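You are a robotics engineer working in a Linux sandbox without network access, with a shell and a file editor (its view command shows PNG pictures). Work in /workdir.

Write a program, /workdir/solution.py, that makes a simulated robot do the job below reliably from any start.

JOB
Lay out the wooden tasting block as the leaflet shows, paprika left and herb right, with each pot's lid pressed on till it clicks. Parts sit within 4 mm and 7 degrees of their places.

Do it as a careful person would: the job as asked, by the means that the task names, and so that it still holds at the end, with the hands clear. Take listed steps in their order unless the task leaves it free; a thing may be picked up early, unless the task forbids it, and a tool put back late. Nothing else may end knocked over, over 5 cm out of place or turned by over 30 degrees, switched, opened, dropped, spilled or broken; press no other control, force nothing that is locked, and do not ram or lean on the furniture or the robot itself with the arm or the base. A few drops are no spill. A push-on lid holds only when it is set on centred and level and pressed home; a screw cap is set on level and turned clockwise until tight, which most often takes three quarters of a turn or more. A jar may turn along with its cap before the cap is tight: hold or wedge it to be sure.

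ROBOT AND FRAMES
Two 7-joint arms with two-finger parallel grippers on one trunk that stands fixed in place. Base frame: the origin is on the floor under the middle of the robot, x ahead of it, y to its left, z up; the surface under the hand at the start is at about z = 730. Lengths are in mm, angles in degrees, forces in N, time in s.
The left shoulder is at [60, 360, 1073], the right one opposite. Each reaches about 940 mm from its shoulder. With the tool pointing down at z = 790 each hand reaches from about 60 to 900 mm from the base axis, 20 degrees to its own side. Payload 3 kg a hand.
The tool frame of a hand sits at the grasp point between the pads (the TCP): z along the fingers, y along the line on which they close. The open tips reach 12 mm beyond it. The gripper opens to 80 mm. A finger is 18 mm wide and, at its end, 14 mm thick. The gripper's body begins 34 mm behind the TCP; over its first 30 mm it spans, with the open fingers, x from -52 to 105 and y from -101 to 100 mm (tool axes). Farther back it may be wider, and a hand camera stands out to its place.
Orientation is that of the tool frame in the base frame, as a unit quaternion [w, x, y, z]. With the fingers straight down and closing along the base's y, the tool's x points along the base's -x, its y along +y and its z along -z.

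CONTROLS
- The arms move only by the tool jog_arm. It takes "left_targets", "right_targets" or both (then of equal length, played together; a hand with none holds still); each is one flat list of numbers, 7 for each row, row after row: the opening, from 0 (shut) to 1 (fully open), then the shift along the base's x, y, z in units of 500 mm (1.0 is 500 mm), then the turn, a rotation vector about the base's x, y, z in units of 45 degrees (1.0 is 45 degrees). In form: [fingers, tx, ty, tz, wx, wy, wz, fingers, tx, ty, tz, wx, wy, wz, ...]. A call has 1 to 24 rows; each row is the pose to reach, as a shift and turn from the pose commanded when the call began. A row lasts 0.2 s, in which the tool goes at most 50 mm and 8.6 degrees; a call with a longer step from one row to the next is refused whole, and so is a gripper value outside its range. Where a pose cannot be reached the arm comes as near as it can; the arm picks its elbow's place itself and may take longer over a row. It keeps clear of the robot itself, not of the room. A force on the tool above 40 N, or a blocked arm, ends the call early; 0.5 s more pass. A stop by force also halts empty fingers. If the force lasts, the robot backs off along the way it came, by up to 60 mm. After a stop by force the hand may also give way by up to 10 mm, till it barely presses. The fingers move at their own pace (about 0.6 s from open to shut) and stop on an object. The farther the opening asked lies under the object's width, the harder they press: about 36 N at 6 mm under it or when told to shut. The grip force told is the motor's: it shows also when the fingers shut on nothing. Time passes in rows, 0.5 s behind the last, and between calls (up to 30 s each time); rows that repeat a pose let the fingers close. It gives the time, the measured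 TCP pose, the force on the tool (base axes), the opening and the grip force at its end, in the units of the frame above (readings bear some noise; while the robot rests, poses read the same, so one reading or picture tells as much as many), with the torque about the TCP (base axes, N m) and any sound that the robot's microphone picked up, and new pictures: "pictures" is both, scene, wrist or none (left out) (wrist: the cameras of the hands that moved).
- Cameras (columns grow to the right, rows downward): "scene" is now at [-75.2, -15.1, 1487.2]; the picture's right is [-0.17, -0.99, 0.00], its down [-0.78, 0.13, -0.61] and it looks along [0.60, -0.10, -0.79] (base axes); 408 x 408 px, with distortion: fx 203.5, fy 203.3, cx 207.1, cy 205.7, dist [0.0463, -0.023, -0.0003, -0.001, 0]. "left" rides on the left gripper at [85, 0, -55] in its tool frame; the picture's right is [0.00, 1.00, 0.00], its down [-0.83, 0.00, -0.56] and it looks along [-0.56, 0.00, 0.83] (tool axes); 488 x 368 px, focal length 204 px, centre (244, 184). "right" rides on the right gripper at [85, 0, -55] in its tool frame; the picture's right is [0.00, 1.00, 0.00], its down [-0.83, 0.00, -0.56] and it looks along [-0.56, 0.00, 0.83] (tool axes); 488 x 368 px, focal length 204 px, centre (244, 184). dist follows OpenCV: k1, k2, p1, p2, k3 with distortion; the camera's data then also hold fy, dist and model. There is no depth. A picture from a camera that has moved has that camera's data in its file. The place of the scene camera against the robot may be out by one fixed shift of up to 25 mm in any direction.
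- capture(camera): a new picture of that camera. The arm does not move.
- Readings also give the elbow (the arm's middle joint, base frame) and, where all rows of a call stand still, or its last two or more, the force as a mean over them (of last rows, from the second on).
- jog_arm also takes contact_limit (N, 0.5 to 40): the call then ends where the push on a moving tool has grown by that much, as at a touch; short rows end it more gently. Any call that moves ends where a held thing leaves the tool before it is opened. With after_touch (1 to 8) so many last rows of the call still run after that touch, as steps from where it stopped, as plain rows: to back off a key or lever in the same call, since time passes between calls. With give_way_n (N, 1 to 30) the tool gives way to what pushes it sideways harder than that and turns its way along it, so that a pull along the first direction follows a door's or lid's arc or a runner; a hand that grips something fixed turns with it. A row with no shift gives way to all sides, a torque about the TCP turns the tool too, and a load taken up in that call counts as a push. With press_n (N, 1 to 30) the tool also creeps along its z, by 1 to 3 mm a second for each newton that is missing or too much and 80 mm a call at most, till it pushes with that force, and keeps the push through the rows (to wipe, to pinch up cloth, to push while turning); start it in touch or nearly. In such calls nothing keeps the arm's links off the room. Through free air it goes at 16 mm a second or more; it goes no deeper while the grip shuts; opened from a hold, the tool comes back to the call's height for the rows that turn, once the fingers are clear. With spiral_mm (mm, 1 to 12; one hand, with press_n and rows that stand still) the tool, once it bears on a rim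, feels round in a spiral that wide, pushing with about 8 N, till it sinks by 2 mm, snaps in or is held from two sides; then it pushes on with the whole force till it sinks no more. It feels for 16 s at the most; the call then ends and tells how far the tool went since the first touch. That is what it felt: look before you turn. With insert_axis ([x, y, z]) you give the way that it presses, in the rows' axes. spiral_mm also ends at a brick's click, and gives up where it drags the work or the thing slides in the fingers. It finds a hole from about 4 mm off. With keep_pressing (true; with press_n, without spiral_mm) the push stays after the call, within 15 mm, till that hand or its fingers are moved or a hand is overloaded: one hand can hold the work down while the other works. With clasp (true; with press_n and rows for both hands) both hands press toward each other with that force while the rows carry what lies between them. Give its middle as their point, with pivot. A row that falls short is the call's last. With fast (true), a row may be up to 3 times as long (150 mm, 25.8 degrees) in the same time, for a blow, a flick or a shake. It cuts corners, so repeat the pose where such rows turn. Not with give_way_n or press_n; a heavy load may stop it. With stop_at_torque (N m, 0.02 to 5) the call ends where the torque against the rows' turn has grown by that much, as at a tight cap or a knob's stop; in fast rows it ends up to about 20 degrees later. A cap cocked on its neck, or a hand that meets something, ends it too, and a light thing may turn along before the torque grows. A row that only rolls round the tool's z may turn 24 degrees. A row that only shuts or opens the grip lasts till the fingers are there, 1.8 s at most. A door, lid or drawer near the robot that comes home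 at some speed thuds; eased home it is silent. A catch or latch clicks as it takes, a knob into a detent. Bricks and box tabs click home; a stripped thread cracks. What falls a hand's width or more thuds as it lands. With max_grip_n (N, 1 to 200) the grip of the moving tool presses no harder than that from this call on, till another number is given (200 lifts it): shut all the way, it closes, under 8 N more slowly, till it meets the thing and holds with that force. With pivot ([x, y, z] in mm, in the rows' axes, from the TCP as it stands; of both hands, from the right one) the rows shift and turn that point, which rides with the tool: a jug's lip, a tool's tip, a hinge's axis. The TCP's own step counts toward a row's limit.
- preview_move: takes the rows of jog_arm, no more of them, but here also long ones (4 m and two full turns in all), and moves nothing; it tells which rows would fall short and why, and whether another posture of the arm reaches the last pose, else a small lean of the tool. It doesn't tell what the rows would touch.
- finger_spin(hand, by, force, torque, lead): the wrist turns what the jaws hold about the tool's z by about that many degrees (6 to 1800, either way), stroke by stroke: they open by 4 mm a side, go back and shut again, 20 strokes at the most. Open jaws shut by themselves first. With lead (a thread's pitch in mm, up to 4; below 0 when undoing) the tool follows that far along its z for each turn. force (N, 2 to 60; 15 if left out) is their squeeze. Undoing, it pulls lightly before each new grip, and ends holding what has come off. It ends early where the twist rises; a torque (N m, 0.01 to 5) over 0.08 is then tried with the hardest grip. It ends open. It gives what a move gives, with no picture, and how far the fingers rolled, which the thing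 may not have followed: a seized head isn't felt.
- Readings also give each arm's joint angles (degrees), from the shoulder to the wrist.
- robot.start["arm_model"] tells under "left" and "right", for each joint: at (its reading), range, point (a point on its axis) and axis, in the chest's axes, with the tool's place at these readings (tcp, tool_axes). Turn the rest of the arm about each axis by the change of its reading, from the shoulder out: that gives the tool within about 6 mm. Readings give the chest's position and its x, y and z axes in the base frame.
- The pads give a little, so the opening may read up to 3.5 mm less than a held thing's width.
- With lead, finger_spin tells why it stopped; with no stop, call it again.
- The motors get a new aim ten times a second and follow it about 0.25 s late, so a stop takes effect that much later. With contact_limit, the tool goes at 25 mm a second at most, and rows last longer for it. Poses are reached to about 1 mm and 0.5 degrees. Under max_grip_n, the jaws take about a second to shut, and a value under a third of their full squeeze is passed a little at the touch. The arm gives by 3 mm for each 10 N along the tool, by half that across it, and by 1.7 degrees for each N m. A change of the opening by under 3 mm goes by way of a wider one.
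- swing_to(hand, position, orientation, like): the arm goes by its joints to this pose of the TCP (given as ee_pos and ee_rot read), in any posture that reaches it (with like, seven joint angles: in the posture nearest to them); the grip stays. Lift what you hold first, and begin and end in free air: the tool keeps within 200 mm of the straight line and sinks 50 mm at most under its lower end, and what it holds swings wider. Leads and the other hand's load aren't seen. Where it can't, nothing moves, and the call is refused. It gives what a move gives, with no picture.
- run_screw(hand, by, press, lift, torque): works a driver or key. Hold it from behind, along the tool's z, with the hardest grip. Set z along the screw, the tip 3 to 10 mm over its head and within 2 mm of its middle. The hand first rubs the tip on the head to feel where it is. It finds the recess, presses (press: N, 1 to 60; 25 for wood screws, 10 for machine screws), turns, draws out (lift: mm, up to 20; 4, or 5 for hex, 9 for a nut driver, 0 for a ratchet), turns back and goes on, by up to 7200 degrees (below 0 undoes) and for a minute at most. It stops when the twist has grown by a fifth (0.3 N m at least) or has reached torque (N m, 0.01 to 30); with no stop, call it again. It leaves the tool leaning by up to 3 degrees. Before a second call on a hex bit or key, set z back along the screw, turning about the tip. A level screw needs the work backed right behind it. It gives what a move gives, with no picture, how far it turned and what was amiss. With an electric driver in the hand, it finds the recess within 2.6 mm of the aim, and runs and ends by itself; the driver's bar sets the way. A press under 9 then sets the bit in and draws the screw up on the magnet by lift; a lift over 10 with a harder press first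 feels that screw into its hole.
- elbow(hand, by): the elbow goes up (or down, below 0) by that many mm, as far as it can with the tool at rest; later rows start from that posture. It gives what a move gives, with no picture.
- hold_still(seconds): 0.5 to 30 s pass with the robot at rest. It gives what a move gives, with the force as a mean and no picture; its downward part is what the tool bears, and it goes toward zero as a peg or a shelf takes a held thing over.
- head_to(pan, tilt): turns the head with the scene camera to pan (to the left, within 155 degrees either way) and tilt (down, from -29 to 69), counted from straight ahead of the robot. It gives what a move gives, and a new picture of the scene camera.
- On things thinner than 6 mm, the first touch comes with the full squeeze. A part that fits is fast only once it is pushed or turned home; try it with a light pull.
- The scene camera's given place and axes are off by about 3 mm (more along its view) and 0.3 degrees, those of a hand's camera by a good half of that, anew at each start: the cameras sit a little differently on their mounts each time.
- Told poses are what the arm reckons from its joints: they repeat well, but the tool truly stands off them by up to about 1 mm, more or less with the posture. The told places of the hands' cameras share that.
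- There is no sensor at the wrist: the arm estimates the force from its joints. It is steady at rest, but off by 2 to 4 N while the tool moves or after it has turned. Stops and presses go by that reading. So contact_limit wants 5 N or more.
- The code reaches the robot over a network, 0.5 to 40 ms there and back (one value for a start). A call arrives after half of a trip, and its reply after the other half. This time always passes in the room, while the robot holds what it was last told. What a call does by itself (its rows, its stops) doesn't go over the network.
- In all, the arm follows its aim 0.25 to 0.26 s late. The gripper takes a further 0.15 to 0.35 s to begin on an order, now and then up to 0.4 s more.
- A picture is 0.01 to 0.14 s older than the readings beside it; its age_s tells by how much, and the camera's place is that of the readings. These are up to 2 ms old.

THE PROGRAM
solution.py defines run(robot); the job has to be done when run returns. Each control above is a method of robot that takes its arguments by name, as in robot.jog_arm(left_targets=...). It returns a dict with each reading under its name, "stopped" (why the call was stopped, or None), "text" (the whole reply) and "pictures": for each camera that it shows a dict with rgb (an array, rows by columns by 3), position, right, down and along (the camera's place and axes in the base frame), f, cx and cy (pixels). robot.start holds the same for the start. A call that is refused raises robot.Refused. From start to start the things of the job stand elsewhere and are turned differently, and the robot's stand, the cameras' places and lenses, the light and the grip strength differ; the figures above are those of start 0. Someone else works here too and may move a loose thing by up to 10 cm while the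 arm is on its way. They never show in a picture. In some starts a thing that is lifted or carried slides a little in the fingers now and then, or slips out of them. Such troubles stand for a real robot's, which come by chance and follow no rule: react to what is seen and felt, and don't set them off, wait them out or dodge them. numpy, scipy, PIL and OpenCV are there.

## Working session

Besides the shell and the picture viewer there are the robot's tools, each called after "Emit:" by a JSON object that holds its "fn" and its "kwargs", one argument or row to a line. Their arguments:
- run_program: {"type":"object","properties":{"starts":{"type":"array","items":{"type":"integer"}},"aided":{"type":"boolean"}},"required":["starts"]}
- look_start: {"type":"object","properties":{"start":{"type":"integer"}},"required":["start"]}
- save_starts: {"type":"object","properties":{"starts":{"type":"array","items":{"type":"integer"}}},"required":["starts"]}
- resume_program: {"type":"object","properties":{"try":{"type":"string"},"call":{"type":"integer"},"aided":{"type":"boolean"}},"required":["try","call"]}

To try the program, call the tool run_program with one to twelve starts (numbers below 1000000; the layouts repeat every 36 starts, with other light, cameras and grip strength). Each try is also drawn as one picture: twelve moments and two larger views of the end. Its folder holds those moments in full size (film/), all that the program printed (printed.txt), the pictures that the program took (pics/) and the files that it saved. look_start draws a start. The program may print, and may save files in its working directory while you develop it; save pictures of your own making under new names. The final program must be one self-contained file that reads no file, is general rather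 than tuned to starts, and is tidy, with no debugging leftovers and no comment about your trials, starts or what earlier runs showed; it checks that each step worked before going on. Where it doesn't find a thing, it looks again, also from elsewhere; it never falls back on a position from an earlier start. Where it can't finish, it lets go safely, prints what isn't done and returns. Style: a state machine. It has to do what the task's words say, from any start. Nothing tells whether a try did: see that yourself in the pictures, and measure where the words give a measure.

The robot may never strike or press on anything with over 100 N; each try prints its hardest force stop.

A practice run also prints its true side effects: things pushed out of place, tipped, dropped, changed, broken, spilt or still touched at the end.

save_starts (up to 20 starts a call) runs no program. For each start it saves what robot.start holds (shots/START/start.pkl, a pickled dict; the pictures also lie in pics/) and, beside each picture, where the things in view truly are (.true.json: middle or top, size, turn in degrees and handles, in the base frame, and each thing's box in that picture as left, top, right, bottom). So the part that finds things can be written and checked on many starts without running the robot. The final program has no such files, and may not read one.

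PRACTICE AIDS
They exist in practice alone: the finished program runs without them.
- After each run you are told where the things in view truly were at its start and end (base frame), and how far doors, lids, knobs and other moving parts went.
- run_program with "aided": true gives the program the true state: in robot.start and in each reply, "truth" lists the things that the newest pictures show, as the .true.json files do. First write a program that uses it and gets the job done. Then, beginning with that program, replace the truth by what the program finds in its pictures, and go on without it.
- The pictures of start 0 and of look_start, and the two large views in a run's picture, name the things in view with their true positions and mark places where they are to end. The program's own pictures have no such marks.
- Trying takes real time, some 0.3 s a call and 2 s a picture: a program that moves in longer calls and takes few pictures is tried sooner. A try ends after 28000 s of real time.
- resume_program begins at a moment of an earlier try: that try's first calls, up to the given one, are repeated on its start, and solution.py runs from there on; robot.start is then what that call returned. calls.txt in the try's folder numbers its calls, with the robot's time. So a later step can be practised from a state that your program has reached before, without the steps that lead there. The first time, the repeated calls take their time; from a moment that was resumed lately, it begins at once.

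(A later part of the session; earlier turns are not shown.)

Emit:
{"fn": "run_program", "kwargs": {
  "starts": [217,219,221,224],
  "aided": true
}}

```text
start 217: the program ran to its end; ended at 1412 s after 909 calls; force stops 0; side effects: none; picture: runs/036_start217/film.png
truly, at the start (base frame, mm): tasting block middle [628.0, -119.0, 752.0], turned -37.0 degrees; paprika cracker middle [675.0, -293.0, 777.0], turned -90.0 degrees; paprika cracker middle [675.0, 179.0, 777.0], turned -90.0 degrees; paprika cracker middle [675.0, -349.0, 777.0], turned -90.0 degrees; paprika dip pot middle [878.0, 118.0, 759.0], turned -97.0 degrees; tasting spoon middle [657.0, 73.0, 785.0], turned -90.0 degrees; paprika sign middle [693.0, -394.0, 776.0], turned -90.0 degrees; herb cracker middle [675.0, 207.0, 777.0], turned -90.0 degrees; herb cracker middle [675.0, -321.0, 777.0], turned -90.0 degrees; herb cracker middle [675.0, 151.0, 777.0], turned -90.0 degrees; herb dip pot middle [877.0, -288.0, 759.0], turned -136.0 degrees; tasting spoon middle [657.0, -427.0, 785.0], turned -90.0 degrees; herb sign middle [693.0, 106.0, 776.0], turned -90.0 degrees; orange pot lid middle [796.0, -426.0, 746.0], turned 14.0 degrees; green pot lid middle [820.0, 243.0, 746.0], turned 132.0 degrees; slotted holder middle [675.0, -360.0, 750.0], turned -90.0 degrees
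truly, at the end (base frame, mm): tasting block middle [628.0, -119.0, 752.0], turned -37.0 degrees; paprika cracker middle [632.0, -77.0, 779.0], turned -37.0 degrees; paprika cracker middle [592.0, -46.0, 779.0], turned -37.0 degrees; paprika cracker middle [610.0, -60.0, 779.0], turned -37.0 degrees; paprika dip pot middle [570.0, -121.0, 765.0], turned -30.0 degrees; tasting spoon middle [522.0, -86.0, 787.0], turned -37.0 degrees; paprika sign middle [563.0, -25.0, 778.0], turned -37.0 degrees; herb cracker middle [667.0, -105.0, 779.0], turned -37.0 degrees; herb cracker middle [676.0, -325.0, 777.0], turned -90.0 degrees; herb cracker middle [688.0, -122.0, 779.0], turned -37.0 degrees; herb dip pot middle [642.0, -176.0, 765.0], turned -93.0 degrees; tasting spoon middle [688.0, -212.0, 787.0], turned -37.0 degrees; herb sign middle [736.0, -156.0, 778.0], turned -37.0 degrees; orange pot lid middle [570.0, -121.0, 783.0], turned 58.0 degrees; green pot lid middle [642.0, -176.0, 783.0], turned 115.0 degrees; slotted holder middle [675.0, -360.0, 750.0], turned -90.0 degrees
CARRY: practice drop of the paprika cracker
GRASP: the fingers did not get round the herb cracker
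GRASP: the fingers did not get round the herb cracker
GRASP: the fingers did not get round the herb cracker
GRASP: the fingers did not get round the herb cracker
GRASP: the fingers did not get round the herb cracker
GRASP: the fingers did not get round the herb cracker
CARRY: practice drop of the herb cracker
DRAG: the right hand fell short
CARRY: practice drop of the paprika pot
CARRY: practice drop of the herb lid
Not done: 1 x herb cracker, 1 x paprika cracker set upright

start 219: the program ran to its end; ended at 1477 s after 956 calls; force stops 0; side effects: none; picture: runs/036_start219/film.png
truly, at the start (base frame, mm): tasting block middle [562.0, -146.0, 752.0], turned 17.0 degrees; paprika cracker middle [565.0, -329.0, 777.0], turned -90.0 degrees; paprika cracker middle [569.0, 143.0, 777.0], turned -90.0 degrees; paprika cracker middle [565.0, -385.0, 777.0], turned -90.0 degrees; paprika dip pot middle [743.0, 38.0, 759.0], turned -103.0 degrees; tasting spoon middle [550.0, 37.0, 785.0], turned -90.0 degrees; paprika sign middle [583.0, -430.0, 776.0], turned -90.0 degrees; herb cracker middle [569.0, 171.0, 777.0], turned -90.0 degrees; herb cracker middle [565.0, -357.0, 777.0], turned -90.0 degrees; herb cracker middle [569.0, 115.0, 777.0], turned -90.0 degrees; herb dip pot middle [662.0, -328.0, 759.0], turned -117.0 degrees; tasting spoon middle [546.0, -462.0, 785.0], turned -90.0 degrees; herb sign middle [586.0, 70.0, 776.0], turned -90.0 degrees; orange pot lid middle [776.0, -461.0, 746.0], turned -165.0 degrees; green pot lid middle [769.0, 158.0, 746.0], turned 97.0 degrees; slotted holder middle [569.0, 104.0, 750.0], turned -90.0 degrees
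truly, at the end (base frame, mm): tasting block middle [562.0, -146.0, 752.0], turned 17.0 degrees; paprika cracker middle [529.0, -118.0, 779.0], turned 17.0 degrees; paprika cracker middle [480.0, -134.0, 779.0], turned 17.0 degrees; paprika cracker middle [505.0, -125.0, 779.0], turned 18.0 degrees; paprika dip pot middle [530.0, -195.0, 765.0], turned -143.0 degrees; tasting spoon middle [672.0, -151.0, 787.0], turned 17.0 degrees; paprika sign middle [449.0, -144.0, 778.0], turned 18.0 degrees; herb cracker middle [573.0, -105.0, 779.0], turned 17.0 degrees; herb cracker middle [621.0, -89.0, 779.0], turned 17.0 degrees; herb cracker middle [598.0, -99.0, 779.0], turned 17.0 degrees; herb dip pot middle [616.0, -168.0, 765.0], turned -177.0 degrees; tasting spoon middle [546.0, -463.0, 785.0], turned -90.0 degrees; herb sign middle [655.0, -79.0, 778.0], turned 18.0 degrees; orange pot lid middle [530.0, -195.0, 783.0], turned -65.0 degrees; green pot lid middle [616.0, -168.0, 783.0], turned 54.0 degrees; slotted holder middle [565.0, -396.0, 750.0], turned -90.0 degrees
CARRY: practice drop of the paprika cracker
CARRY: practice drop of the herb cracker
DRAG: the left hand fell short
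CARRY: practice drop of the paprika sign
CARRY: practice drop of the herb pot
CARRY: practice drop of the spoon
GRASP: the left hand was stopped: stopped in row 5 (left hand): the held thing left the tool; the commanded pose is now the measured one
OFFER: swing_to was refused: it found no way there; nothing moved
OFFER: swing_to was refused: it found no way there; nothing moved
OFFER: swing_to was refused: it found no way there; nothing moved
OFFER: swing_to was refused: it found no way there; nothing moved
OFFER: swing_to was refused: it found no way there; nothing moved
OFFER: swing_to was refused: it found no way there; nothing moved
OFFER: swing_to was refused: it found no way there; nothing moved
OFFER: swing_to was refused: it found no way there; nothing moved
OFFER: swing_to was refused: it found no way there; nothing moved
OFFER: swing_to was refused: it found no way there; nothing moved
OFFER: swing_to was refused: it found no way there; nothing moved
INSERT: the spoon did not go in
Not done: 1 x paprika spoon

start 221: the program ran to its end; ended at 1355 s after 834 calls; force stops 0; side effects: none; picture: runs/036_start221/film.png
truly, at the start (base frame, mm): tasting block middle [646.0, -106.0, 752.0], turned -6.0 degrees; paprika cracker middle [645.0, -311.0, 777.0], turned -93.0 degrees; paprika cracker middle [669.0, 160.0, 777.0], turned -93.0 degrees; paprika cracker middle [642.0, -367.0, 777.0], turned -93.0 degrees; paprika dip pot middle [823.0, 35.0, 759.0], turned 125.0 degrees; tasting spoon middle [645.0, 56.0, 785.0], turned -93.0 degrees; paprika sign middle [658.0, -413.0, 776.0], turned -93.0 degrees; herb cracker middle [670.0, 188.0, 777.0], turned -93.0 degrees; herb cracker middle [644.0, -339.0, 777.0], turned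 -93.0 degrees; herb cracker middle [667.0, 133.0, 777.0], turned -93.0 degrees; herb dip pot middle [821.0, -302.0, 759.0], turned 107.0 degrees; tasting spoon middle [620.0, -444.0, 785.0], turned -93.0 degrees; herb sign middle [683.0, 87.0, 776.0], turned -93.0 degrees; orange pot lid middle [830.0, -438.0, 746.0], turned 132.0 degrees; green pot lid middle [854.0, 122.0, 746.0], turned -23.0 degrees; slotted holder middle [642.0, -378.0, 750.0], turned -93.0 degrees
truly, at the end (base frame, mm): tasting block middle [646.0, -106.0, 752.0], turned -6.0 degrees; paprika cracker middle [630.0, -69.0, 780.0], turned -6.0 degrees; paprika cracker middle [577.0, -64.0, 779.0], turned -6.0 degrees; paprika cracker middle [604.0, -65.0, 779.0], turned -6.0 degrees; paprika dip pot middle [598.0, -139.0, 765.0], turned -134.0 degrees; tasting spoon middle [746.0, -155.0, 787.0], turned -5.0 degrees; paprika sign middle [544.0, -58.0, 778.0], turned -6.0 degrees; herb cracker middle [673.0, -74.0, 779.0], turned -6.0 degrees; herb cracker middle [699.0, -75.0, 779.0], turned 174.0 degrees; herb cracker middle [725.0, -80.0, 779.0], turned -6.0 degrees; herb dip pot middle [688.0, -148.0, 765.0], turned 17.0 degrees; tasting spoon middle [539.0, -132.0, 787.0], turned -7.0 degrees; herb sign middle [758.0, -83.0, 778.0], turned -6.0 degrees; orange pot lid middle [598.0, -139.0, 783.0], turned -153.0 degrees; green pot lid middle [688.0, -148.0, 783.0], turned -1.0 degrees; slotted holder middle [642.0, -378.0, 750.0], turned -93.0 degrees
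CARRY: practice drop of the paprika cracker
CARRY: practice drop of the herb cracker
CARRY: practice drop of the herb sign
CARRY: practice drop of the paprika lid
CARRY: practice drop of the spoon
Done: every part is in its place, and both lids clicked.

start 224: the program ran to its end; ended at 1547 s after 922 calls; force stops 1, the hardest at 40 N; side effects: none; picture: runs/036_start224/film.png
truly, at the start (base frame, mm): tasting block middle [571.0, -159.0, 752.0], turned -61.0 degrees; paprika cracker middle [625.0, -343.0, 777.0], turned -90.0 degrees; paprika cracker middle [625.0, 129.0, 777.0], turned -90.0 degrees; paprika cracker middle [625.0, -399.0, 777.0], turned -90.0 degrees; paprika dip pot middle [792.0, 19.0, 759.0], turned -70.0 degrees; tasting spoon middle [607.0, 23.0, 785.0], turned -90.0 degrees; paprika sign middle [643.0, -444.0, 776.0], turned -90.0 degrees; herb cracker middle [625.0, 157.0, 777.0], turned -90.0 degrees; herb cracker middle [625.0, -371.0, 777.0], turned -90.0 degrees; herb cracker middle [625.0, 101.0, 777.0], turned -90.0 degrees; herb dip pot middle [799.0, -289.0, 759.0], turned -61.0 degrees; tasting spoon middle [607.0, -477.0, 785.0], turned -90.0 degrees; herb sign middle [643.0, 56.0, 776.0], turned -90.0 degrees; orange pot lid middle [807.0, -405.0, 746.0], turned -167.0 degrees; green pot lid middle [777.0, 163.0, 746.0], turned 51.0 degrees; slotted holder middle [625.0, -410.0, 750.0], turned -90.0 degrees
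truly, at the end (base frame, mm): tasting block middle [571.0, -159.0, 752.0], turned -61.0 degrees; paprika cracker middle [592.0, -121.0, 779.0], turned -61.0 degrees; paprika cracker middle [566.0, -76.0, 779.0], turned -61.0 degrees; paprika cracker middle [580.0, -99.0, 779.0], turned 119.0 degrees; paprika dip pot middle [517.0, -138.0, 765.0], turned -18.0 degrees; tasting spoon middle [488.0, -86.0, 787.0], turned -61.0 degrees; paprika sign middle [550.0, -48.0, 778.0], turned -61.0 degrees; herb cracker middle [612.0, -161.0, 779.0], turned -61.0 degrees; herb cracker middle [627.0, -184.0, 779.0], turned -61.0 degrees; herb cracker middle [637.0, -206.0, 779.0], turned -61.0 degrees; herb dip pot middle [560.0, -216.0, 765.0], turned -44.0 degrees; tasting spoon middle [587.0, -268.0, 787.0], turned -65.0 degrees; orange pot lid middle [517.0, -138.0, 783.0], turned -135.0 degrees; green pot lid middle [560.0, -216.0, 783.0], turned 92.0 degrees; slotted holder middle [625.0, -410.0, 750.0], turned -90.0 degrees; red cloth middle [690.0, -664.0, 735.0], its own corners [[825.0, -593.0, 731.0], [818.0, -739.0, 731.0], [567.0, -764.0, 731.0], [560.0, -628.0, 731.0]], 56% lying open
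CARRY: practice drop of the paprika cracker
CARRY: practice drop of the herb cracker
GRASP: the fingers did not close on the herb cracker
CARRY: practice drop of the herb sign
CARRY: practice drop of the paprika lid
CARRY: practice drop of the spoon
Not done: 1 x herb sign
```

```bash
cd /workdir; ls; ls runs | tail -20; wc -l src/*.py; cat runs/036_start217/notes.txt | head -120
```

```text
pics
runs
shots
solution.py
src
start0
tmp
033_start259
033_start264
033_start274
033_start282
033_start283
033_start287
034_start216
034_start218
034_start227
034_start230
034_start246
034_start250
035_start216
035_start222
035_start246
035_start250
036_start217
036_start219
036_start221
036_start224
   288 src/a_geometry.py
   194 src/b_motion.py
   335 src/c_plan.py
   438 src/d_vision.py
   280 src/e_scene.py
   503 src/f_job.py
  2038 total
   0.0 #0 WAKE pic 0
  22.3 #13 SURVEY pic 0
  38.7 #27 CALIBRATE pic 3
  69.5 #50   mount left [-2.4 -0.2 -0. ] [-0.71 -1.54  0.63] [-0.2   0.01  0.04]
  69.5 #50   mount right [0. 0. 0.] [-0.4   0.41  1.78] [-0.2   0.04  0.05]
  69.5 #50 TAKE_STOCK pic 9
  69.5 #50     block (627.5 -118.3 764.0 y-36.8 l0.0) 
  69.5 #50     board (749.0 -107.5 740.0 y-89.9 l0.0) 
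  69.5 #50     holder (674.4 140.9 760.0 y-89.9 l0.0) 
  69.5 #50     holder (675.3 -359.4 760.0 y-89.6 l0.0) 
  69.5 #50     paprika lid (796.9 -424.8 740.0 y0.0 l0.0) 
  69.5 #50     herb lid (819.3 245.4 740.0 y0.0 l0.0) 
  69.5 #50     paprika pot (878.3 118.9 740.0 y0.0 l0.0) 
  69.5 #50     herb pot (877.5 -287.1 740.0 y0.0 l0.0) 
  69.5 #50 CHOOSE pic 9
  69.5 #50   plan paprika cracker right cost 7 tilt -0 from (674.8 -292.4 744.0 y-89.6 l0.0) to block (630.8 -77.1 746.0 y-36.8 l0.0) spin 0 
  69.5 #50 APPROACH PAPRIKA CRACKER pic 9
  93.2 #57     fit holder 1 n69 s1.00 l1.00 d0.25 a1.00 move 0.3 0.1 0.04 (675.4 -359.7 760.0 y-89.6 l0.0)
  95.0 #59     fit holder 2 n137 s1.00 l1.00 d0.16 a1.00 move -0.1 -0.1 -0.04 (675.3 -359.6 760.0 y-89.6 l0.0)
  95.0 #59 GRASP PAPRIKA CRACKER pic 11
 102.9 #64   held op 2.5
 102.9 #64 CARRY PAPRIKA CRACKER pic 11
 106.1 #67     fit block 1 n391 s1.00 l1.00 d0.08 a1.00 move 0.3 0.0 -0.05 (627.7 -118.4 764.0 y-36.9 l0.0)
 108.7 #69     fit block 2 n756 s1.00 l1.00 d0.05 a1.00 move -0.0 -0.1 0.00 (627.6 -118.5 764.0 y-36.9 l0.0)
 108.7 #69 INSERT PAPRIKA CRACKER pic 13
 114.4 #71     touch 8 left 0.3 op 2.5
 114.4 #71 RELEASE PAPRIKA CRACKER pic 13
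 117.5 #74     fit block 1 n362 s1.00 l1.00 d0.06 a1.00 move 0.1 -0.2 0.03 (627.6 -118.7 764.0 y-36.9 l0.0)
 117.5 #74     confirm paprika cracker True 0.79
 118.9 #75 CHOOSE pic 14
 118.9 #75   plan paprika cracker right cost 7 tilt -0 from (675.2 -348.6 744.0 y-89.6 l0.0) to block (610.2 -61.9 746.0 y-36.9 l0.0) spin 0 
 118.9 #75 APPROACH PAPRIKA CRACKER pic 14
 123.2 #79     fit holder 1 n95 s0.98 l0.98 d0.19 a1.00 move -0.5 -0.4 0.03 (674.9 -359.1 760.0 y-89.6 l0.0)
 125.6 #81     fit holder 2 n189 s0.98 l0.98 d0.12 a0.99 move 0.0 -0.0 0.03 (674.8 -359.2 760.0 y-89.6 l0.0)
 125.6 #81 GRASP PAPRIKA CRACKER pic 16
 133.2 #86   held op 2.5
 135.2 #89   HEARD thud
 136.3 #89 DROP paprika cracker f 0.18 pic 16
 137.5 #90 RECOVER PAPRIKA CRACKER pic 16
 138.6 #91 CHOOSE pic 16
 138.6 #91 SEEK pic 16
 148.5 #100     silhouette cracker 3 q0.91 (663.7 -256.1 754.8 y112.7 l67.4) 
 166.7 #109     silhouette cracker 3 q0.90 (660.8 -318.6 781.1 y104.1 l111.4) 
 166.7 #109     paprika cracker (664.1 -256.3 756.6 y-75.9 l68.6) 
 166.7 #109 CHOOSE pic 22
 166.7 #109 DRAG pic 22
 166.7 #109     drag plan paprika cracker (662.4 -287.4 768.9 y-75.9 l68.6) ('right', '(662.4 -287.4 786.1 y60.0 l180.0)', array([-31.,  18.,   0.]))
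 187.1 #114     touch 6 left -4.2 op 4.0
 193.9 #116 SEEK pic 22
 205.9 #126     silhouette cracker 3 q0.91 (663.4 -252.7 756.6 y-82.0 l74.8) 
 224.0 #135     silhouette cracker 3 q0.91 (663.3 -252.7 756.3 y-75.0 l73.5) 
 224.0 #135     paprika cracker (663.3 -252.7 756.3 y-75.0 l73.5) 
 224.0 #135 CHOOSE pic 28
 224.0 #135   plan paprika cracker right cost 83 tilt 14 from (663.3 -252.7 756.3 y-75.0 l73.5) to block (610.2 -61.9 746.0 y-36.9 l0.0) spin 0 PINCH w54 at [-4.  0. 12.]
 224.0 #135 APPROACH PAPRIKA CRACKER pic 28
 245.8 #142 GRASP PAPRIKA CRACKER pic 30
 254.6 #147   held op 53.3
 254.6 #147 OFFER PAPRIKA CRACKER pic 30
 272.4 #157 TAKE_OVER PAPRIKA CRACKER pic 30
 276.9 #160   STOPPED stopped in row 1 (right hand): the held thing left the tool; the commanded pose is now the measured one
 278.2 #160   taken left True [ 0.  0. 59.] op 2.5 45.0 F [2.8, 1.8, -0.4]
 278.2 #160 WITHDRAW PAPRIKA CRACKER pic 30
 288.4 #166 DIVERT PAPRIKA CRACKER pic 30
 288.4 #166   plan paprika cracker left cost 6 tilt 14 from (521.6 0.6 970.1 y98.9 l37.3) to block (610.2 -61.9 746.0 y-36.9 l0.0) spin 0 
 288.4 #166 CARRY PAPRIKA CRACKER pic 30
 298.5 #172     fit block 1 n400 s0.97 l0.97 d0.07 a0.98 move -0.6 0.3 -0.10 (627.3 -118.1 764.0 y-37.0 l0.0)
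 300.3 #174     fit block 2 n702 s0.97 l0.98 d0.05 a0.98 move 0.0 0.1 -0.03 (627.4 -118.1 764.0 y-37.0 l0.0)
 300.3 #174 INSERT PAPRIKA CRACKER pic 32
 305.9 #176     touch 8 left 0.8 op 2.5
 305.9 #176 RELEASE PAPRIKA CRACKER pic 32
 308.8 #179     fit block 1 n306 s0.99 l0.99 d0.08 a0.99 move 0.2 0.1 -0.02 (627.6 -118.1 764.0 y-37.0 l0.0)
 308.8 #179     confirm paprika cracker True 0.72
 310.2 #180 CHOOSE pic 33
 310.2 #180   plan paprika cracker left cost 8 tilt -0 from (674.4 179.9 744.0 y-89.9 l0.0) to block (589.6 -45.6 746.0 y-37.0 l0.0) spin 0 
 310.2 #180 APPROACH PAPRIKA CRACKER pic 33
 314.9 #184     fit holder 1 n66 s0.96 l0.96 d0.27 a1.00 move 0.3 0.2 -0.02 (674.6 140.6 760.0 y-89.9 l0.0)
 316.5 #186     fit holder 2 n126 s0.95 l0.95 d0.21 a1.00 move -0.1 0.0 0.05 (674.7 140.7 760.0 y-89.9 l0.0)
 316.5 #186 GRASP PAPRIKA CRACKER pic 35
 324.1 #191   held op 2.5
 324.1 #191 CARRY PAPRIKA CRACKER pic 35
 327.6 #194     fit block 1 n298 s0.93 l0.93 d0.09 a0.97 move -0.0 -0.0 -0.00 (627.6 -118.1 764.0 y-37.0 l0.0)
 329.2 #196     fit block 2 n546 s0.93 l0.93 d0.06 a0.98 move 0.1 0.1 -0.01 (627.7 -118.1 764.0 y-37.0 l0.0)
 329.2 #196 INSERT PAPRIKA CRACKER pic 37
 334.6 #198     touch 8 left 0.5 op 2.5
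 334.6 #198 RELEASE PAPRIKA CRACKER pic 37
 337.7 #201     fit block 1 n247 s0.92 l0.92 d0.09 a0.99 move -0.0 0.1 0.04 (627.7 -118.0 764.0 y-37.0 l0.0)
 337.7 #201     confirm paprika cracker True 0.69
 339.1 #202 CHOOSE pic 38
 339.1 #202   plan herb cracker left cost 2 tilt -0 from (674.5 207.7 744.0 y-89.9 l0.0) to block (666.3 -103.3 746.0 y-37.0 l0.0) spin 0 
 339.1 #202 APPROACH HERB CRACKER pic 38
 343.6 #206     fit holder 1 n97 s1.00 l1.00 d0.19 a1.00 move -0.2 -0.2 0.14 (674.4 141.0 760.0 y-89.7 l0.0)
 345.4 #208     fit holder 2 n191 s0.99 l0.99 d0.12 a1.00 move 0.1 0.1 -0.05 (674.5 140.9 760.0 y-89.8 l0.0)
 345.4 #208 GRASP HERB CRACKER pic 40
 353.0 #213   held op 2.5
 353.0 #213 CARRY HERB CRACKER pic 40
 356.7 #216     fit block 1 n275 s0.95 l0.95 d0.09 a0.94 move -0.2 -0.3 0.01 (627.4 -118.2 764.0 y-37.0 l0.0)
 358.5 #218     fit block 2 n519 s0.97 l1.00 d0.06 a0.96 move 0.1 -0.0 -0.02 (627.4 -118.3 764.0 y-37.0 l0.0)
 358.5 #218 INSERT HERB CRACKER pic 42
 364.2 #220     touch 8 left 0.2 op 2.5
 364.2 #220 RELEASE HERB CRACKER pic 42
 367.0 #223     fit block 1 n242 s1.00 l1.00 d0.07 a0.97 move 0.0 -0.0 -0.02 (627.4 -118.3 764.0 y-37.0 l0.0)
 367.0 #223     confirm herb cracker True 0.85
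 368.4 #224 CHOOSE pic 43
 368.4 #224   plan herb cracker right cost 10 tilt -0 from (674.5 -320.2 744.0 y-89.6 l0.0) to block (686.8 -119.2 746.0 y-37.0 l0.0) spin 0 
 368.4 #224 APPROACH HERB CRACKER pic 43
 380.7 #232     fit holder 1 n122 s0.98 l0.98 d0.16 a0.95 move 0.4 0.2 0.01 (675.0 -359.6 760.0 y-89.5 l0.0)
 382.3 #234     fit holder 2 n245 s0.97 l0.97 d0.10 a0.95 move -0.0 -0.0 -0.03 (675.0 -359.6 760.0 y-89.6 l0.0)
 382.3 #234 GRASP HERB CRACKER pic 45
 385.3 #236   SETBACK the fingers did not get round the herb cracker
 385.3 #236 RECOVER HERB CRACKER pic 45
 388.7 #238 CHOOSE pic 45
 388.7 #238 SEEK pic 45
 398.4 #247     silhouette cracker 3 q0.84 (672.6 -328.9 811.1 y91.1 l170.3) 
 398.4 #247     confirm herb cracker True 0.56
 398.4 #247 CHOOSE pic 48
 398.4 #247   plan herb cracker right cost 7 tilt -0 from (674.7 -320.6 744.0 y-89.6 l0.0) to block (686.8 -119.2 746.0 y-37.0 l0.0) spin 0 
 398.4 #247 APPROACH HERB CRACKER pic 48
 409.0 #251     fit holder 1 n125 s0.99 l0.99 d0.16 a0.95 move -0.1 0.1 -0.14 (675.0 -359.5 760.0 y-89.7 l0.0)
 410.6 #253     fit holder 2 n247 s0.98 l0.97 d0.10 a0.95 move 0.0 -0.1 0.10 (674.9 -359.5 760.0 y-89.6 l0.0)
 410.6 #253 GRASP HERB CRACKER pic 50
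```

```bash
cd /workdir; cat src/f_job.py
```

```text
from c_plan import *


# ---------------------------------------------------------------------------------------------- the job

class State(Enum):
    WAKE = auto()
    SURVEY = auto()
    CALIBRATE = auto()
    TAKE_STOCK = auto()
    CHOOSE = auto()
    SEEK = auto()
    DRAG = auto()
    APPROACH = auto()
    GRASP = auto()
    CHECK_BOWL = auto()
    CARRY = auto()
    INSERT = auto()
    PRESS_LID = auto()
    DIVERT = auto()
    OFFER = auto()
    TAKE_OVER = auto()
    WITHDRAW = auto()
    RELEASE = auto()
    SET_DOWN = auto()
    INSPECT = auto()
    SIGHT = auto()
    STRAIGHTEN = auto()
    RECOVER = auto()
    FINISH = auto()
    DONE = auto()


# Rounds of views over the whole table: the hand, and its place and yaw.
SURVEYS = [[("left", (620, 140, 1000), 0), ("right", (620, -130, 1000), 0), ("right", (620, -380, 1000), 0)],
           [("left", (580, 230, 980), -25), ("left", (620, 0, 980), 0), ("right", (620, -250, 980), 0),
            ("right", (580, -470, 980), 25)],
           [("left", (520, 150, 1040), 10), ("left", (660, 60, 960), -30), ("right", (660, -260, 960), 30),
            ("right", (520, -350, 1040), -10)]]
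# Offsets at which a part is tried over its opening, one after the other.
OFFSETS = [(0, 0), (3.5, 3.5), (0, 0), (0, 1.6), (0, -1.6), (1.4, 0), (-1.4, 0), (0, 3.2), (0, -3.2), (2.8, 0), (-2.8, 0)]
MOST_TRIES, MOST_SEARCHES, MOST_DRAGS, MOST_SETBACKS = 12, 3, 3, 20


class Job:
    """The state machine. Each state is a method that takes one step, checks it and gives the next state."""

    def __init__(self, robot):
        self.body = Body(robot)
        self.arms = list(self.body.arms.values())
        self.scene = Scene()
        self.views, self.places, self.seats, self.leaning = [], [], [], []
        self.transfer = self.partner = self.stuck = None
        self.visits, self.searches, self.drags, self.tries = Counter(), Counter(), Counter(), Counter()

    def run(self):
        state = State.WAKE
        while state is not State.DONE:
            self.visits[state] += 1
            try:
                state = getattr(self, state.name.lower())()
            except Setback as setback:
                print(f"{state.name}: {setback}")
                state = State.RECOVER if self.visits[State.RECOVER] < MOST_SETBACKS + 5 else State.DONE
        self.report()

    # ------------------------------------------------------------------------------------------ looking

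    def use(self, arm):
        """Only one arm is over the table at a time."""
        for other in self.arms:
            if other is not arm and not other.parked:
                other.travel(other.parking)

    def look(self, arm):
        picture = self.body.call("capture", camera=arm.name)["pictures"][arm.name]
        low, high, fingers = gripper_boxes(arm.opening)
        solids = [(arm.pose, a - 1, b + 1) for a, b in zip(low[:fingers + 1], high[:fingers + 1])]
        return View(picture, arm, solids + (self.held.solids if self.held else []))

    def look_from(self, stations):
        views = []
        for arm, pose in stations:
            self.use(arm)
            arm.travel(pose)
            views.append(self.look(arm))
        return views

    def look_around(self, thing, arm=None):
        """Three views of a thing, from the hand that holds a part, or else from the nearer one."""
        target = thing.middle
        nearer = max(self.arms, key=lambda arm: arm.kinematics.spare_reach(tool_pose(target[:3, 3])) - 60 * arm.parked)
        arm = self.held.carrier if self.held else arm or nearer
        return self.look_from([(arm, pose) for pose in arm.vantages(target)])

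    def look_over_table(self, round_number):
        stations = [(self.body.arms[name], tool_pose(position, yaw, -15))
                    for name, position, yaw in SURVEYS[round_number % len(SURVEYS)]]
        return self.look_from([(arm, pose) for arm, pose in stations if not self.held or arm is self.held.carrier])

    # ------------------------------------------------------------------------------------------ what is where

    @property
    def held(self):
        return next((thing for thing in self.scene.things if thing.held), None)

    def occupant(self, place):
        return next((part for part in self.scene.others() if part.kind == place.kind
                     and part.carrier is place.carrier and distance(part.pose, place.pose) < 4), None)

    def is_done(self, place):
        part = self.occupant(place)
        return part is not None and (part.kind != "lid" or part.clicked)

    def spare_parts(self, place):
        placed = [self.occupant(other) for other in self.places if self.is_done(other)]
        return [part for part in self.scene.others(*placed) if place.takes(part) and self.tries[part] < MOST_TRIES]

    def vacancies(self, part):
        """The empty places that take a part: those of the leaflet, and the holders' seats."""
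        return [place for place in self.places + self.seats if place.takes(part) and not self.occupant(place)]

    def missing(self):
        return [thing for thing in self.scene.things if thing.lost and self.searches[thing] < MOST_SEARCHES]

    # ------------------------------------------------------------------------------------------ getting ready

    def wake(self):
        for arm in self.arms:
            arm.set_opening(80.0)
            arm.unfold()
            arm.travel(arm.parking)
        return State.SURVEY

    def survey(self):
        if self.visits[State.SURVEY] > 2 * len(SURVEYS):
            return State.FINISH
        self.views = self.look_over_table(self.visits[State.SURVEY] - 1)
        return State.CALIBRATE if self.scene.find_block(self.views) else State.SURVEY

    def calibrate(self):
        """Find how each hand's camera sits on its mount, from the block's edges seen from three sides.
        The left arm is then made to agree with the right one on where the block is."""
        block = self.scene.block
        for arm in reversed(self.arms):
            views = self.look_around(block, arm)
            found = fit(block.looks, block.pose, views, (), ON_LEVEL + MOUNT_PLAY, reaches=(6, 4, 3, 1.5, 1.5))
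            if found.support < 0.6:
                return State.SURVEY
            if arm.name == "right":
                block.set_pose(found.pose)
            bias = shift(*(block.pose - found.pose)[:3, 3])
            arm.correct(bias, found.mount)
            self.views = [view.remounted(found.mount, bias) if view.arm is arm else view for view in self.views]
        return State.TAKE_STOCK

    def take_stock(self):
        if not self.scene.take_stock(self.views):
            return State.SURVEY
        self.places = leaflet_places(self.scene)
        self.seats = [Place(part.kind, None, part.carrier, part.local) for part in self.scene.things if part.carrier]
        return State.CHOOSE

    # ------------------------------------------------------------------------------------------ one part

    def choose(self):
        """Plan for the leaflet's first place that is still open, with a part that is astray if there is one."""
        if self.missing():
            return State.SEEK
        for place in self.places:
            ready = place.carrier.carrier is not None if place.kind == "lid" else True
            if ready and not (self.is_done(place) or place.carrier.lost or self.tries[place] >= MOST_TRIES):
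                parts = self.spare_parts(place)
                plans = [transfer for part in parts if (transfer := plan(self.scene, self.arms, part, place)).arm]
                if plans:
                    self.transfer = min(plans, key=lambda transfer: (not transfer.part.astray, transfer.cost))
                    self.tries[self.transfer.part] += 2
                    return State.APPROACH
                if parts and self.drags[parts[0]] < MOST_DRAGS:
                    self.stuck = parts[0]
                    return State.DRAG
        return State.INSPECT

    def draw_along(self, arm, start, way):
        """Set the fingertips lightly on something, and draw it along some way."""
        self.use(arm)
        arm.set_opening(4.0)
        arm.travel(arm.above(start))
        arm.go(shift(z=8) @ start, 12)
        arm.touch(start, 6, step=1.0)
        arm.go(shift(*way) @ arm.aim, 1.5)
        arm.go(shift(z=8) @ arm.aim, 2.5)

    def drag(self):
        """A part that cannot be taken is looked at again; a fallen one or a lid is first drawn into the open."""
        part = self.stuck
        hemmed_in = part.astray or part.kind == "lid" and part.carrier is None and self.drags[part]
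        stroke = plan_drag(self.scene, self.arms, part) if hemmed_in else None
        self.drags[part] += 1
        part.lost = True
        if stroke:
            arm, start, way = stroke
            self.draw_along(arm, start, way - UP)
            part.set_pose(shift(*way) @ part.pose)
        return State.SEEK

    def seek(self):
        """Look for a lost thing near where it was, then all over the table, then from close by where it seems to be.
        Near views outweigh far ones, so the second search of the table does without them."""
        thing = self.missing()[0]
        vacancies = self.vacancies(thing)
        earlier = self.views[:3] if self.searches[thing] and thing.kind in THIN + ROUND else []
        self.views = self.look_around(thing)
        if not self.scene.find_again(thing, self.views, vacancies, area_around(thing.pose, 170)):
            far = self.look_over_table(self.searches[thing])
            self.views = earlier + self.views + far
            self.scene.find_again(thing, far if self.searches[thing] == 1 else self.views, vacancies, TABLE_AREA)
        if thing.astray or thing.lost:
            self.scene.find_again(thing, self.look_around(thing), vacancies, area_around(thing.middle, 70))
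        again = thing.lost or self.visits[State.SEEK] > MOST_SETBACKS
        self.searches[thing] = self.searches[thing] + 1 if again else 0
        return State.SEEK if self.missing() else State.DIVERT if self.held else State.CHOOSE

    def watch(self, arm, goal, height, things):
        """Come down to a height over a goal, measuring some things on the way; tells whether they kept still."""
        poses, views = [thing.pose for thing in things], []
        arm.travel(arm.above(goal()))
        for lower in (False, True):
            if lower:
                arm.go(shift(z=height) @ goal(), 15)
            views.append(self.look(arm))
            for thing, pose in zip(things, poses):
                thing.lost = not self.scene.measure(thing, views)
                turned = thing.kind not in ROUND and angle_between(thing.pose, pose) > 3
                if thing.lost or turned or distance(thing.pose, pose) > 6:
                    return False
        return True

    def approach(self):
        arm, part = self.transfer.arm, self.transfer.part
        self.use(arm)
        arm.set_opening(self.transfer.grasp.open_to_take)
        anchors = [] if part.astray else [part.carrier if part.kind in THIN else part]
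        return State.GRASP if self.watch(arm, lambda: lifted(self.transfer.take, 30), 15, anchors) else State.CHOOSE

    def close_on(self, transfer):
        """Feel the way to a part and close the fingers on it, gently where they meet its edges."""
        arm, part, grasp = transfer.arm, transfer.part, transfer.grasp
        arm.line(transfer.take, 4, contact_limit=8)
        if distance(arm.pose, transfer.take) > grasp.slack:
            raise Setback(f"the fingers did not get round the {part}")
        arm.ease_off()
        if not grasp.plain:
            transfer.grasp = replace(grasp, pose=inverse(part.pose) @ arm.pose)
        arm.set_opening(0.0, max_grip_n=15 if grasp.width > GRASP_WIDTH[part.kind] else 200)
        if not transfer.holding:
            raise Setback(f"the fingers did not close on the {part}")
        part.put_on(arm, inverse(transfer.grasp.pose))

    def grasp(self):
        arm, part = self.transfer.arm, self.transfer.part
        part.lost = True
        arm.go(lifted(self.transfer.take, 30), 8)
        self.close_on(self.transfer)
        part.lost = False
        arm.go(lifted(arm.aim, 25), 8)
        arm.rise(arm.TRAVEL_Z)
        if self.transfer.may_face_back:
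            return State.CHECK_BOWL
        return State.CARRY if self.transfer.grasp.plain else State.OFFER

    def check_hold(self):
        if not self.transfer.holding:
            raise Setback(f"the {self.transfer.part} slipped out")

    def rethink(self, change, plain=False):
        """A part that has tumbled may lie in the hand turned otherwise than it seemed: take it to be so."""
        part, grasp = self.transfer.part, self.transfer.grasp
        if part.tumbled:
            self.transfer.grasp = replace(grasp, pose=change @ grasp.pose, plain=plain)
            part.put_on(self.transfer.arm, inverse(self.transfer.grasp.pose))

    def check_bowl(self):
        """Tell which way the spoon in the hand faces, from its bowl's outline before three backgrounds."""
        arm, spoon, match = self.transfer.arm, self.transfer.part, 0.0
        for pose in arm.vantages(self.scene.block.pose):
            arm.travel(pose)
            view = self.look(arm)
            match += bowl_match(view, spoon.pose) - bowl_match(view, spoon.pose @ turn("z", 180))
        if match < 0:
            self.rethink(turn("z", 180), plain=True)
        return State.DIVERT

    def carry(self):
        arm, place = self.transfer.arm, self.transfer.place
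        targets = {"pot": [self.scene.block], "board": []}.get(place.carrier.kind, [place.carrier])
        steady = self.watch(arm, lambda: self.transfer.put, place.depth + 24, targets)
        self.check_hold()
        if not steady:
            return State.SEEK if self.missing() else State.DIVERT
        return State.PRESS_LID if place.carrier.kind == "pot" else State.INSERT

    def insert(self):
        """Lower the part till it bears. It may have slid down in the fingers, so where it bears early, it is
        tried a little to the side as well: it is in when it goes much deeper than it does on the rim."""
        arm, place = self.transfer.arm, self.transfer.place
        lift, rim = place.depth + 24, 0.0
        for number, offset in enumerate(OFFSETS):
            put = place.pose @ shift(*offset) @ inverse(place.pose) @ self.transfer.put
            arm.go(shift(z=lift) @ put, 6)
            left = arm.touch(put, 8)
            if left < max(9, rim - 11) or not place.depth:
                return State.RELEASE
            rim = max(rim, left)
            lift = rim + 5 + (place.depth if number == 0 else 0)
            arm.go(shift(z=lift) @ put, 5)
        self.transfer.failures += 1
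        if place.kind == "spoon":
            self.rethink(overturned("spoon"))
        raise Setback(f"the {self.transfer.part} did not go in")

    def press_lid(self):
        """Set the lid on, let it find the rim if it sits high, and press harder and harder till it clicks."""
        arm, put, place, clicks = self.transfer.arm, self.transfer.put, self.transfer.place, self.body.clicks
        arm.go(shift(z=place.depth + 14) @ put, 6)
        left = arm.touch(put, 8)
        if left < -4.5 and self.body.clicks == clicks:
            place.carrier.lost = True
            raise Setback(f"the {place.carrier} is not there")
        if left > 3 and self.body.clicks == clicks:
            arm.jog([arm.aim] * 2, press_n=18, spiral_mm=4, insert_axis=[0, 0, -1])
        for force in (16, 22, 30):
            if self.body.clicks == clicks:
                arm.touch(arm.pose, force, step=1.0)
        if self.body.clicks == clicks:
            self.transfer.failures += 1
            self.rethink(overturned("lid"))
            raise Setback(f"the {self.transfer.part} did not click")
        self.transfer.part.clicked = True
        return State.RELEASE

    def destinations(self):
        """Where the part in hand may go: to its place, else to a holder's seat."""
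        places = [self.transfer.place] + [seat for seat in self.vacancies(self.held) if seat in self.seats]
        return [place for place in places if self.tries[place] < MOST_TRIES and not place.carrier.lost]

    def divert(self):
        """Plan anew with a part in the hand. One that will not go in, held like this, needs a new grasp."""
        self.check_hold()
        self.tries[self.transfer.place] += 1 + self.transfer.failures
        if self.transfer.failures > 1:
            return State.SET_DOWN
        if not self.transfer.grasp.plain:
            return State.OFFER
        transfer = plan_onward([self.transfer], self.destinations(), self.scene.obstacles())
        if transfer is None:
            return State.OFFER if self.held.kind in THIN else State.SET_DOWN
        self.transfer = transfer
        return State.CARRY

    def offer(self):
        """A part that cannot be put in as it is held is held up for the other hand."""
        arm = self.transfer.arm
        other = next(other for other in self.arms if other is not arm)
        taking = plan_takeover(self.transfer, other, self.destinations(), self.scene.obstacles())
        if taking is None or self.tries[self.transfer.place] >= MOST_TRIES:
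            return State.SET_DOWN
        arm.travel(meeting_pose(self.transfer, taking) @ self.transfer.grasp.pose)
        self.check_hold()
        other.set_opening(taking.grasp.open_to_take)
        other.travel(taking.take @ shift(z=-90))
        self.partner = taking
        return State.TAKE_OVER

    def take_over(self):
        self.partner.arm.go(self.partner.take @ shift(z=-35), 10)
        try:
            self.close_on(self.partner)
        except Setback:
            if self.partner.part.kind == "spoon":
                self.rethink(turn("z", 90))
            raise
        self.transfer, self.partner = self.partner, self.transfer
        return State.WITHDRAW

    def withdraw(self):
        """Of the two hands that met, the one that is not to keep the part opens and leaves."""
        leaving, self.partner = self.partner, None
        leaving.arm.set_opening(leaving.grasp.open_to_take, max_grip_n=200)
        leaving.arm.go(leaving.arm.aim @ shift(z=-90), 10)
        self.use(self.transfer.arm)
        return State.CHECK_BOWL if self.transfer.may_face_back else State.DIVERT

    def release(self):
        arm, part, place = self.transfer.arm, self.transfer.part, self.transfer.place
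        arm.set_opening(self.transfer.grasp.open_to_leave)
        part.put_on(*((place.carrier, place.local) if place.depth else (None, place.pose)))
        arm.go(shift(z=45) @ arm.aim, 10)
        views = [self.look(arm)]
        if place.depth:
            self.scene.measure(place.carrier.carrier or place.carrier, views)
        part.lost = not self.scene.confirm(part, views)
        arm.rise(arm.TRAVEL_Z)
        return State.CHOOSE

    def set_down(self):
        """Lay a part that cannot be put in on a free spot, to be found there and picked up anew."""
        arm, part, grasp = self.transfer.arm, self.transfer.part, self.transfer.grasp
        hanging = replace(self.transfer, grasp=grasp if grasp.plain else replace(grasp, pose=tool_pose((0, 0, 13))))
        rest = plan_onward([hanging], resting_places(self.scene, [arm], part), self.scene.obstacles())
        if rest is None:
            return State.FINISH
        arm.travel(arm.above(rest.put))
        arm.go(shift(z=75) @ rest.put, 10)
        arm.touch(rest.put, 8, step=4)
        arm.set_opening(grasp.open_to_take, max_grip_n=200)
        part.let_go()
        arm.go(shift(z=45) @ arm.aim, 10)
        return State.CHOOSE

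    # ------------------------------------------------------------------------------------------ ending

    def recover(self):
        """After a setback: take the hand out of the way, and carry on from what it holds."""
        if not self.places:
            return State.WAKE if self.visits[State.RECOVER] < 4 else State.FINISH
        if self.partner:
            return State.WITHDRAW
        if self.held and not self.transfer.holding:
            self.held.let_go()
        elif self.transfer and not self.held:
            self.transfer.part.misses.append(self.transfer.take)
        for arm in self.arms:
            if not self.held and arm.asked_opening == 0:
                arm.set_opening(self.transfer.grasp.open_to_take, max_grip_n=200)
            if arm.aim[2, 3] < arm.TRAVEL_Z - 30:
                arm.go(lifted(arm.aim, 30), 10)
            arm.rise(arm.TRAVEL_Z, 10)
        if self.visits[State.RECOVER] > MOST_SETBACKS:
            return State.FINISH
        return State.DIVERT if self.held else State.CHOOSE

    def inspect(self):
        """Look the block over from three sides; whatever is not in its place is sought and put there."""
        if self.visits[State.INSPECT] > 3:
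            return State.FINISH
        block = self.scene.block
        views = self.look_around(block)
        block.lost = not self.scene.measure(block, views)
        parts = [part for part in map(self.occupant, self.places) if part and not block.lost]
        for part in parts:
            covered = any(other.carrier is part for other in parts)
            part.lost = not (covered or self.scene.confirm(part, views))
        return State.CHOOSE if self.missing() else State.SIGHT

    def sight(self):
        """A jolt may have tipped a cracker against the side of its slot: look along the slots for such ones."""
        block, self.leaning = self.scene.block, []
        for flavour in FLAVOURS:
            crackers = [part for part in self.scene.others()
                        if (part.kind, part.flavour) == ("cracker", flavour) and part.carrier is block]
            arm, poses = easiest(self.arms, [part.pose for part in crackers], (0, 0, 165), (90, -90))
            views = self.look_from([(arm, pose) for pose in poses])
            if views and self.scene.measure(block, views):
                self.leaning += [(part, lean) for part in crackers if abs(lean := self.scene.lean(part, views)) > 4]
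        return State.STRAIGHTEN if self.leaning and self.visits[State.SIGHT] < 5 else State.FINISH

    def straighten(self):
        """Draw a leaning cracker upright by its top."""
        cracker, lean = self.leaning.pop()
        sway = HEIGHT["cracker"] * np.tan(np.radians(lean))
        arm, (top,) = easiest(self.arms, [cracker.pose], (0.8 * sway, 0, HEIGHT["cracker"] + 12), (0, 180))
        self.draw_along(arm, top, -sway * cracker.pose[:3, 0])
        return State.STRAIGHTEN if self.leaning else State.SIGHT

    def finish(self):
        """Set down what is still in a hand, and take both hands away."""
        part = self.held
        if part:
            arm = part.carrier
            for _ in range(4):
                if arm.line(shift(z=-65) @ arm.aim, 4, contact_limit=8)["stopped"]:
                    break
            arm.set_opening(self.transfer.grasp.open_to_leave)
            part.let_go()
        for arm in self.arms:
            if not arm.parked:
                arm.travel(arm.parking)
        return State.DONE

    def report(self):
        undone = Counter(f"{place.flavour} {place.kind}" for place in self.places if not self.is_done(place))
        undone.update(f"{part} set upright" for part, _ in self.leaning)
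        if not self.places:
            print("Not done: the set was not found complete, so nothing was laid out.")
        elif undone:
            print("Not done:", ", ".join(f"{count} x {name}" for name, count in undone.items()))
        else:
            print("Done: every part is in its place, and both lids clicked.")


def run(robot):
    Job(robot).run()
```

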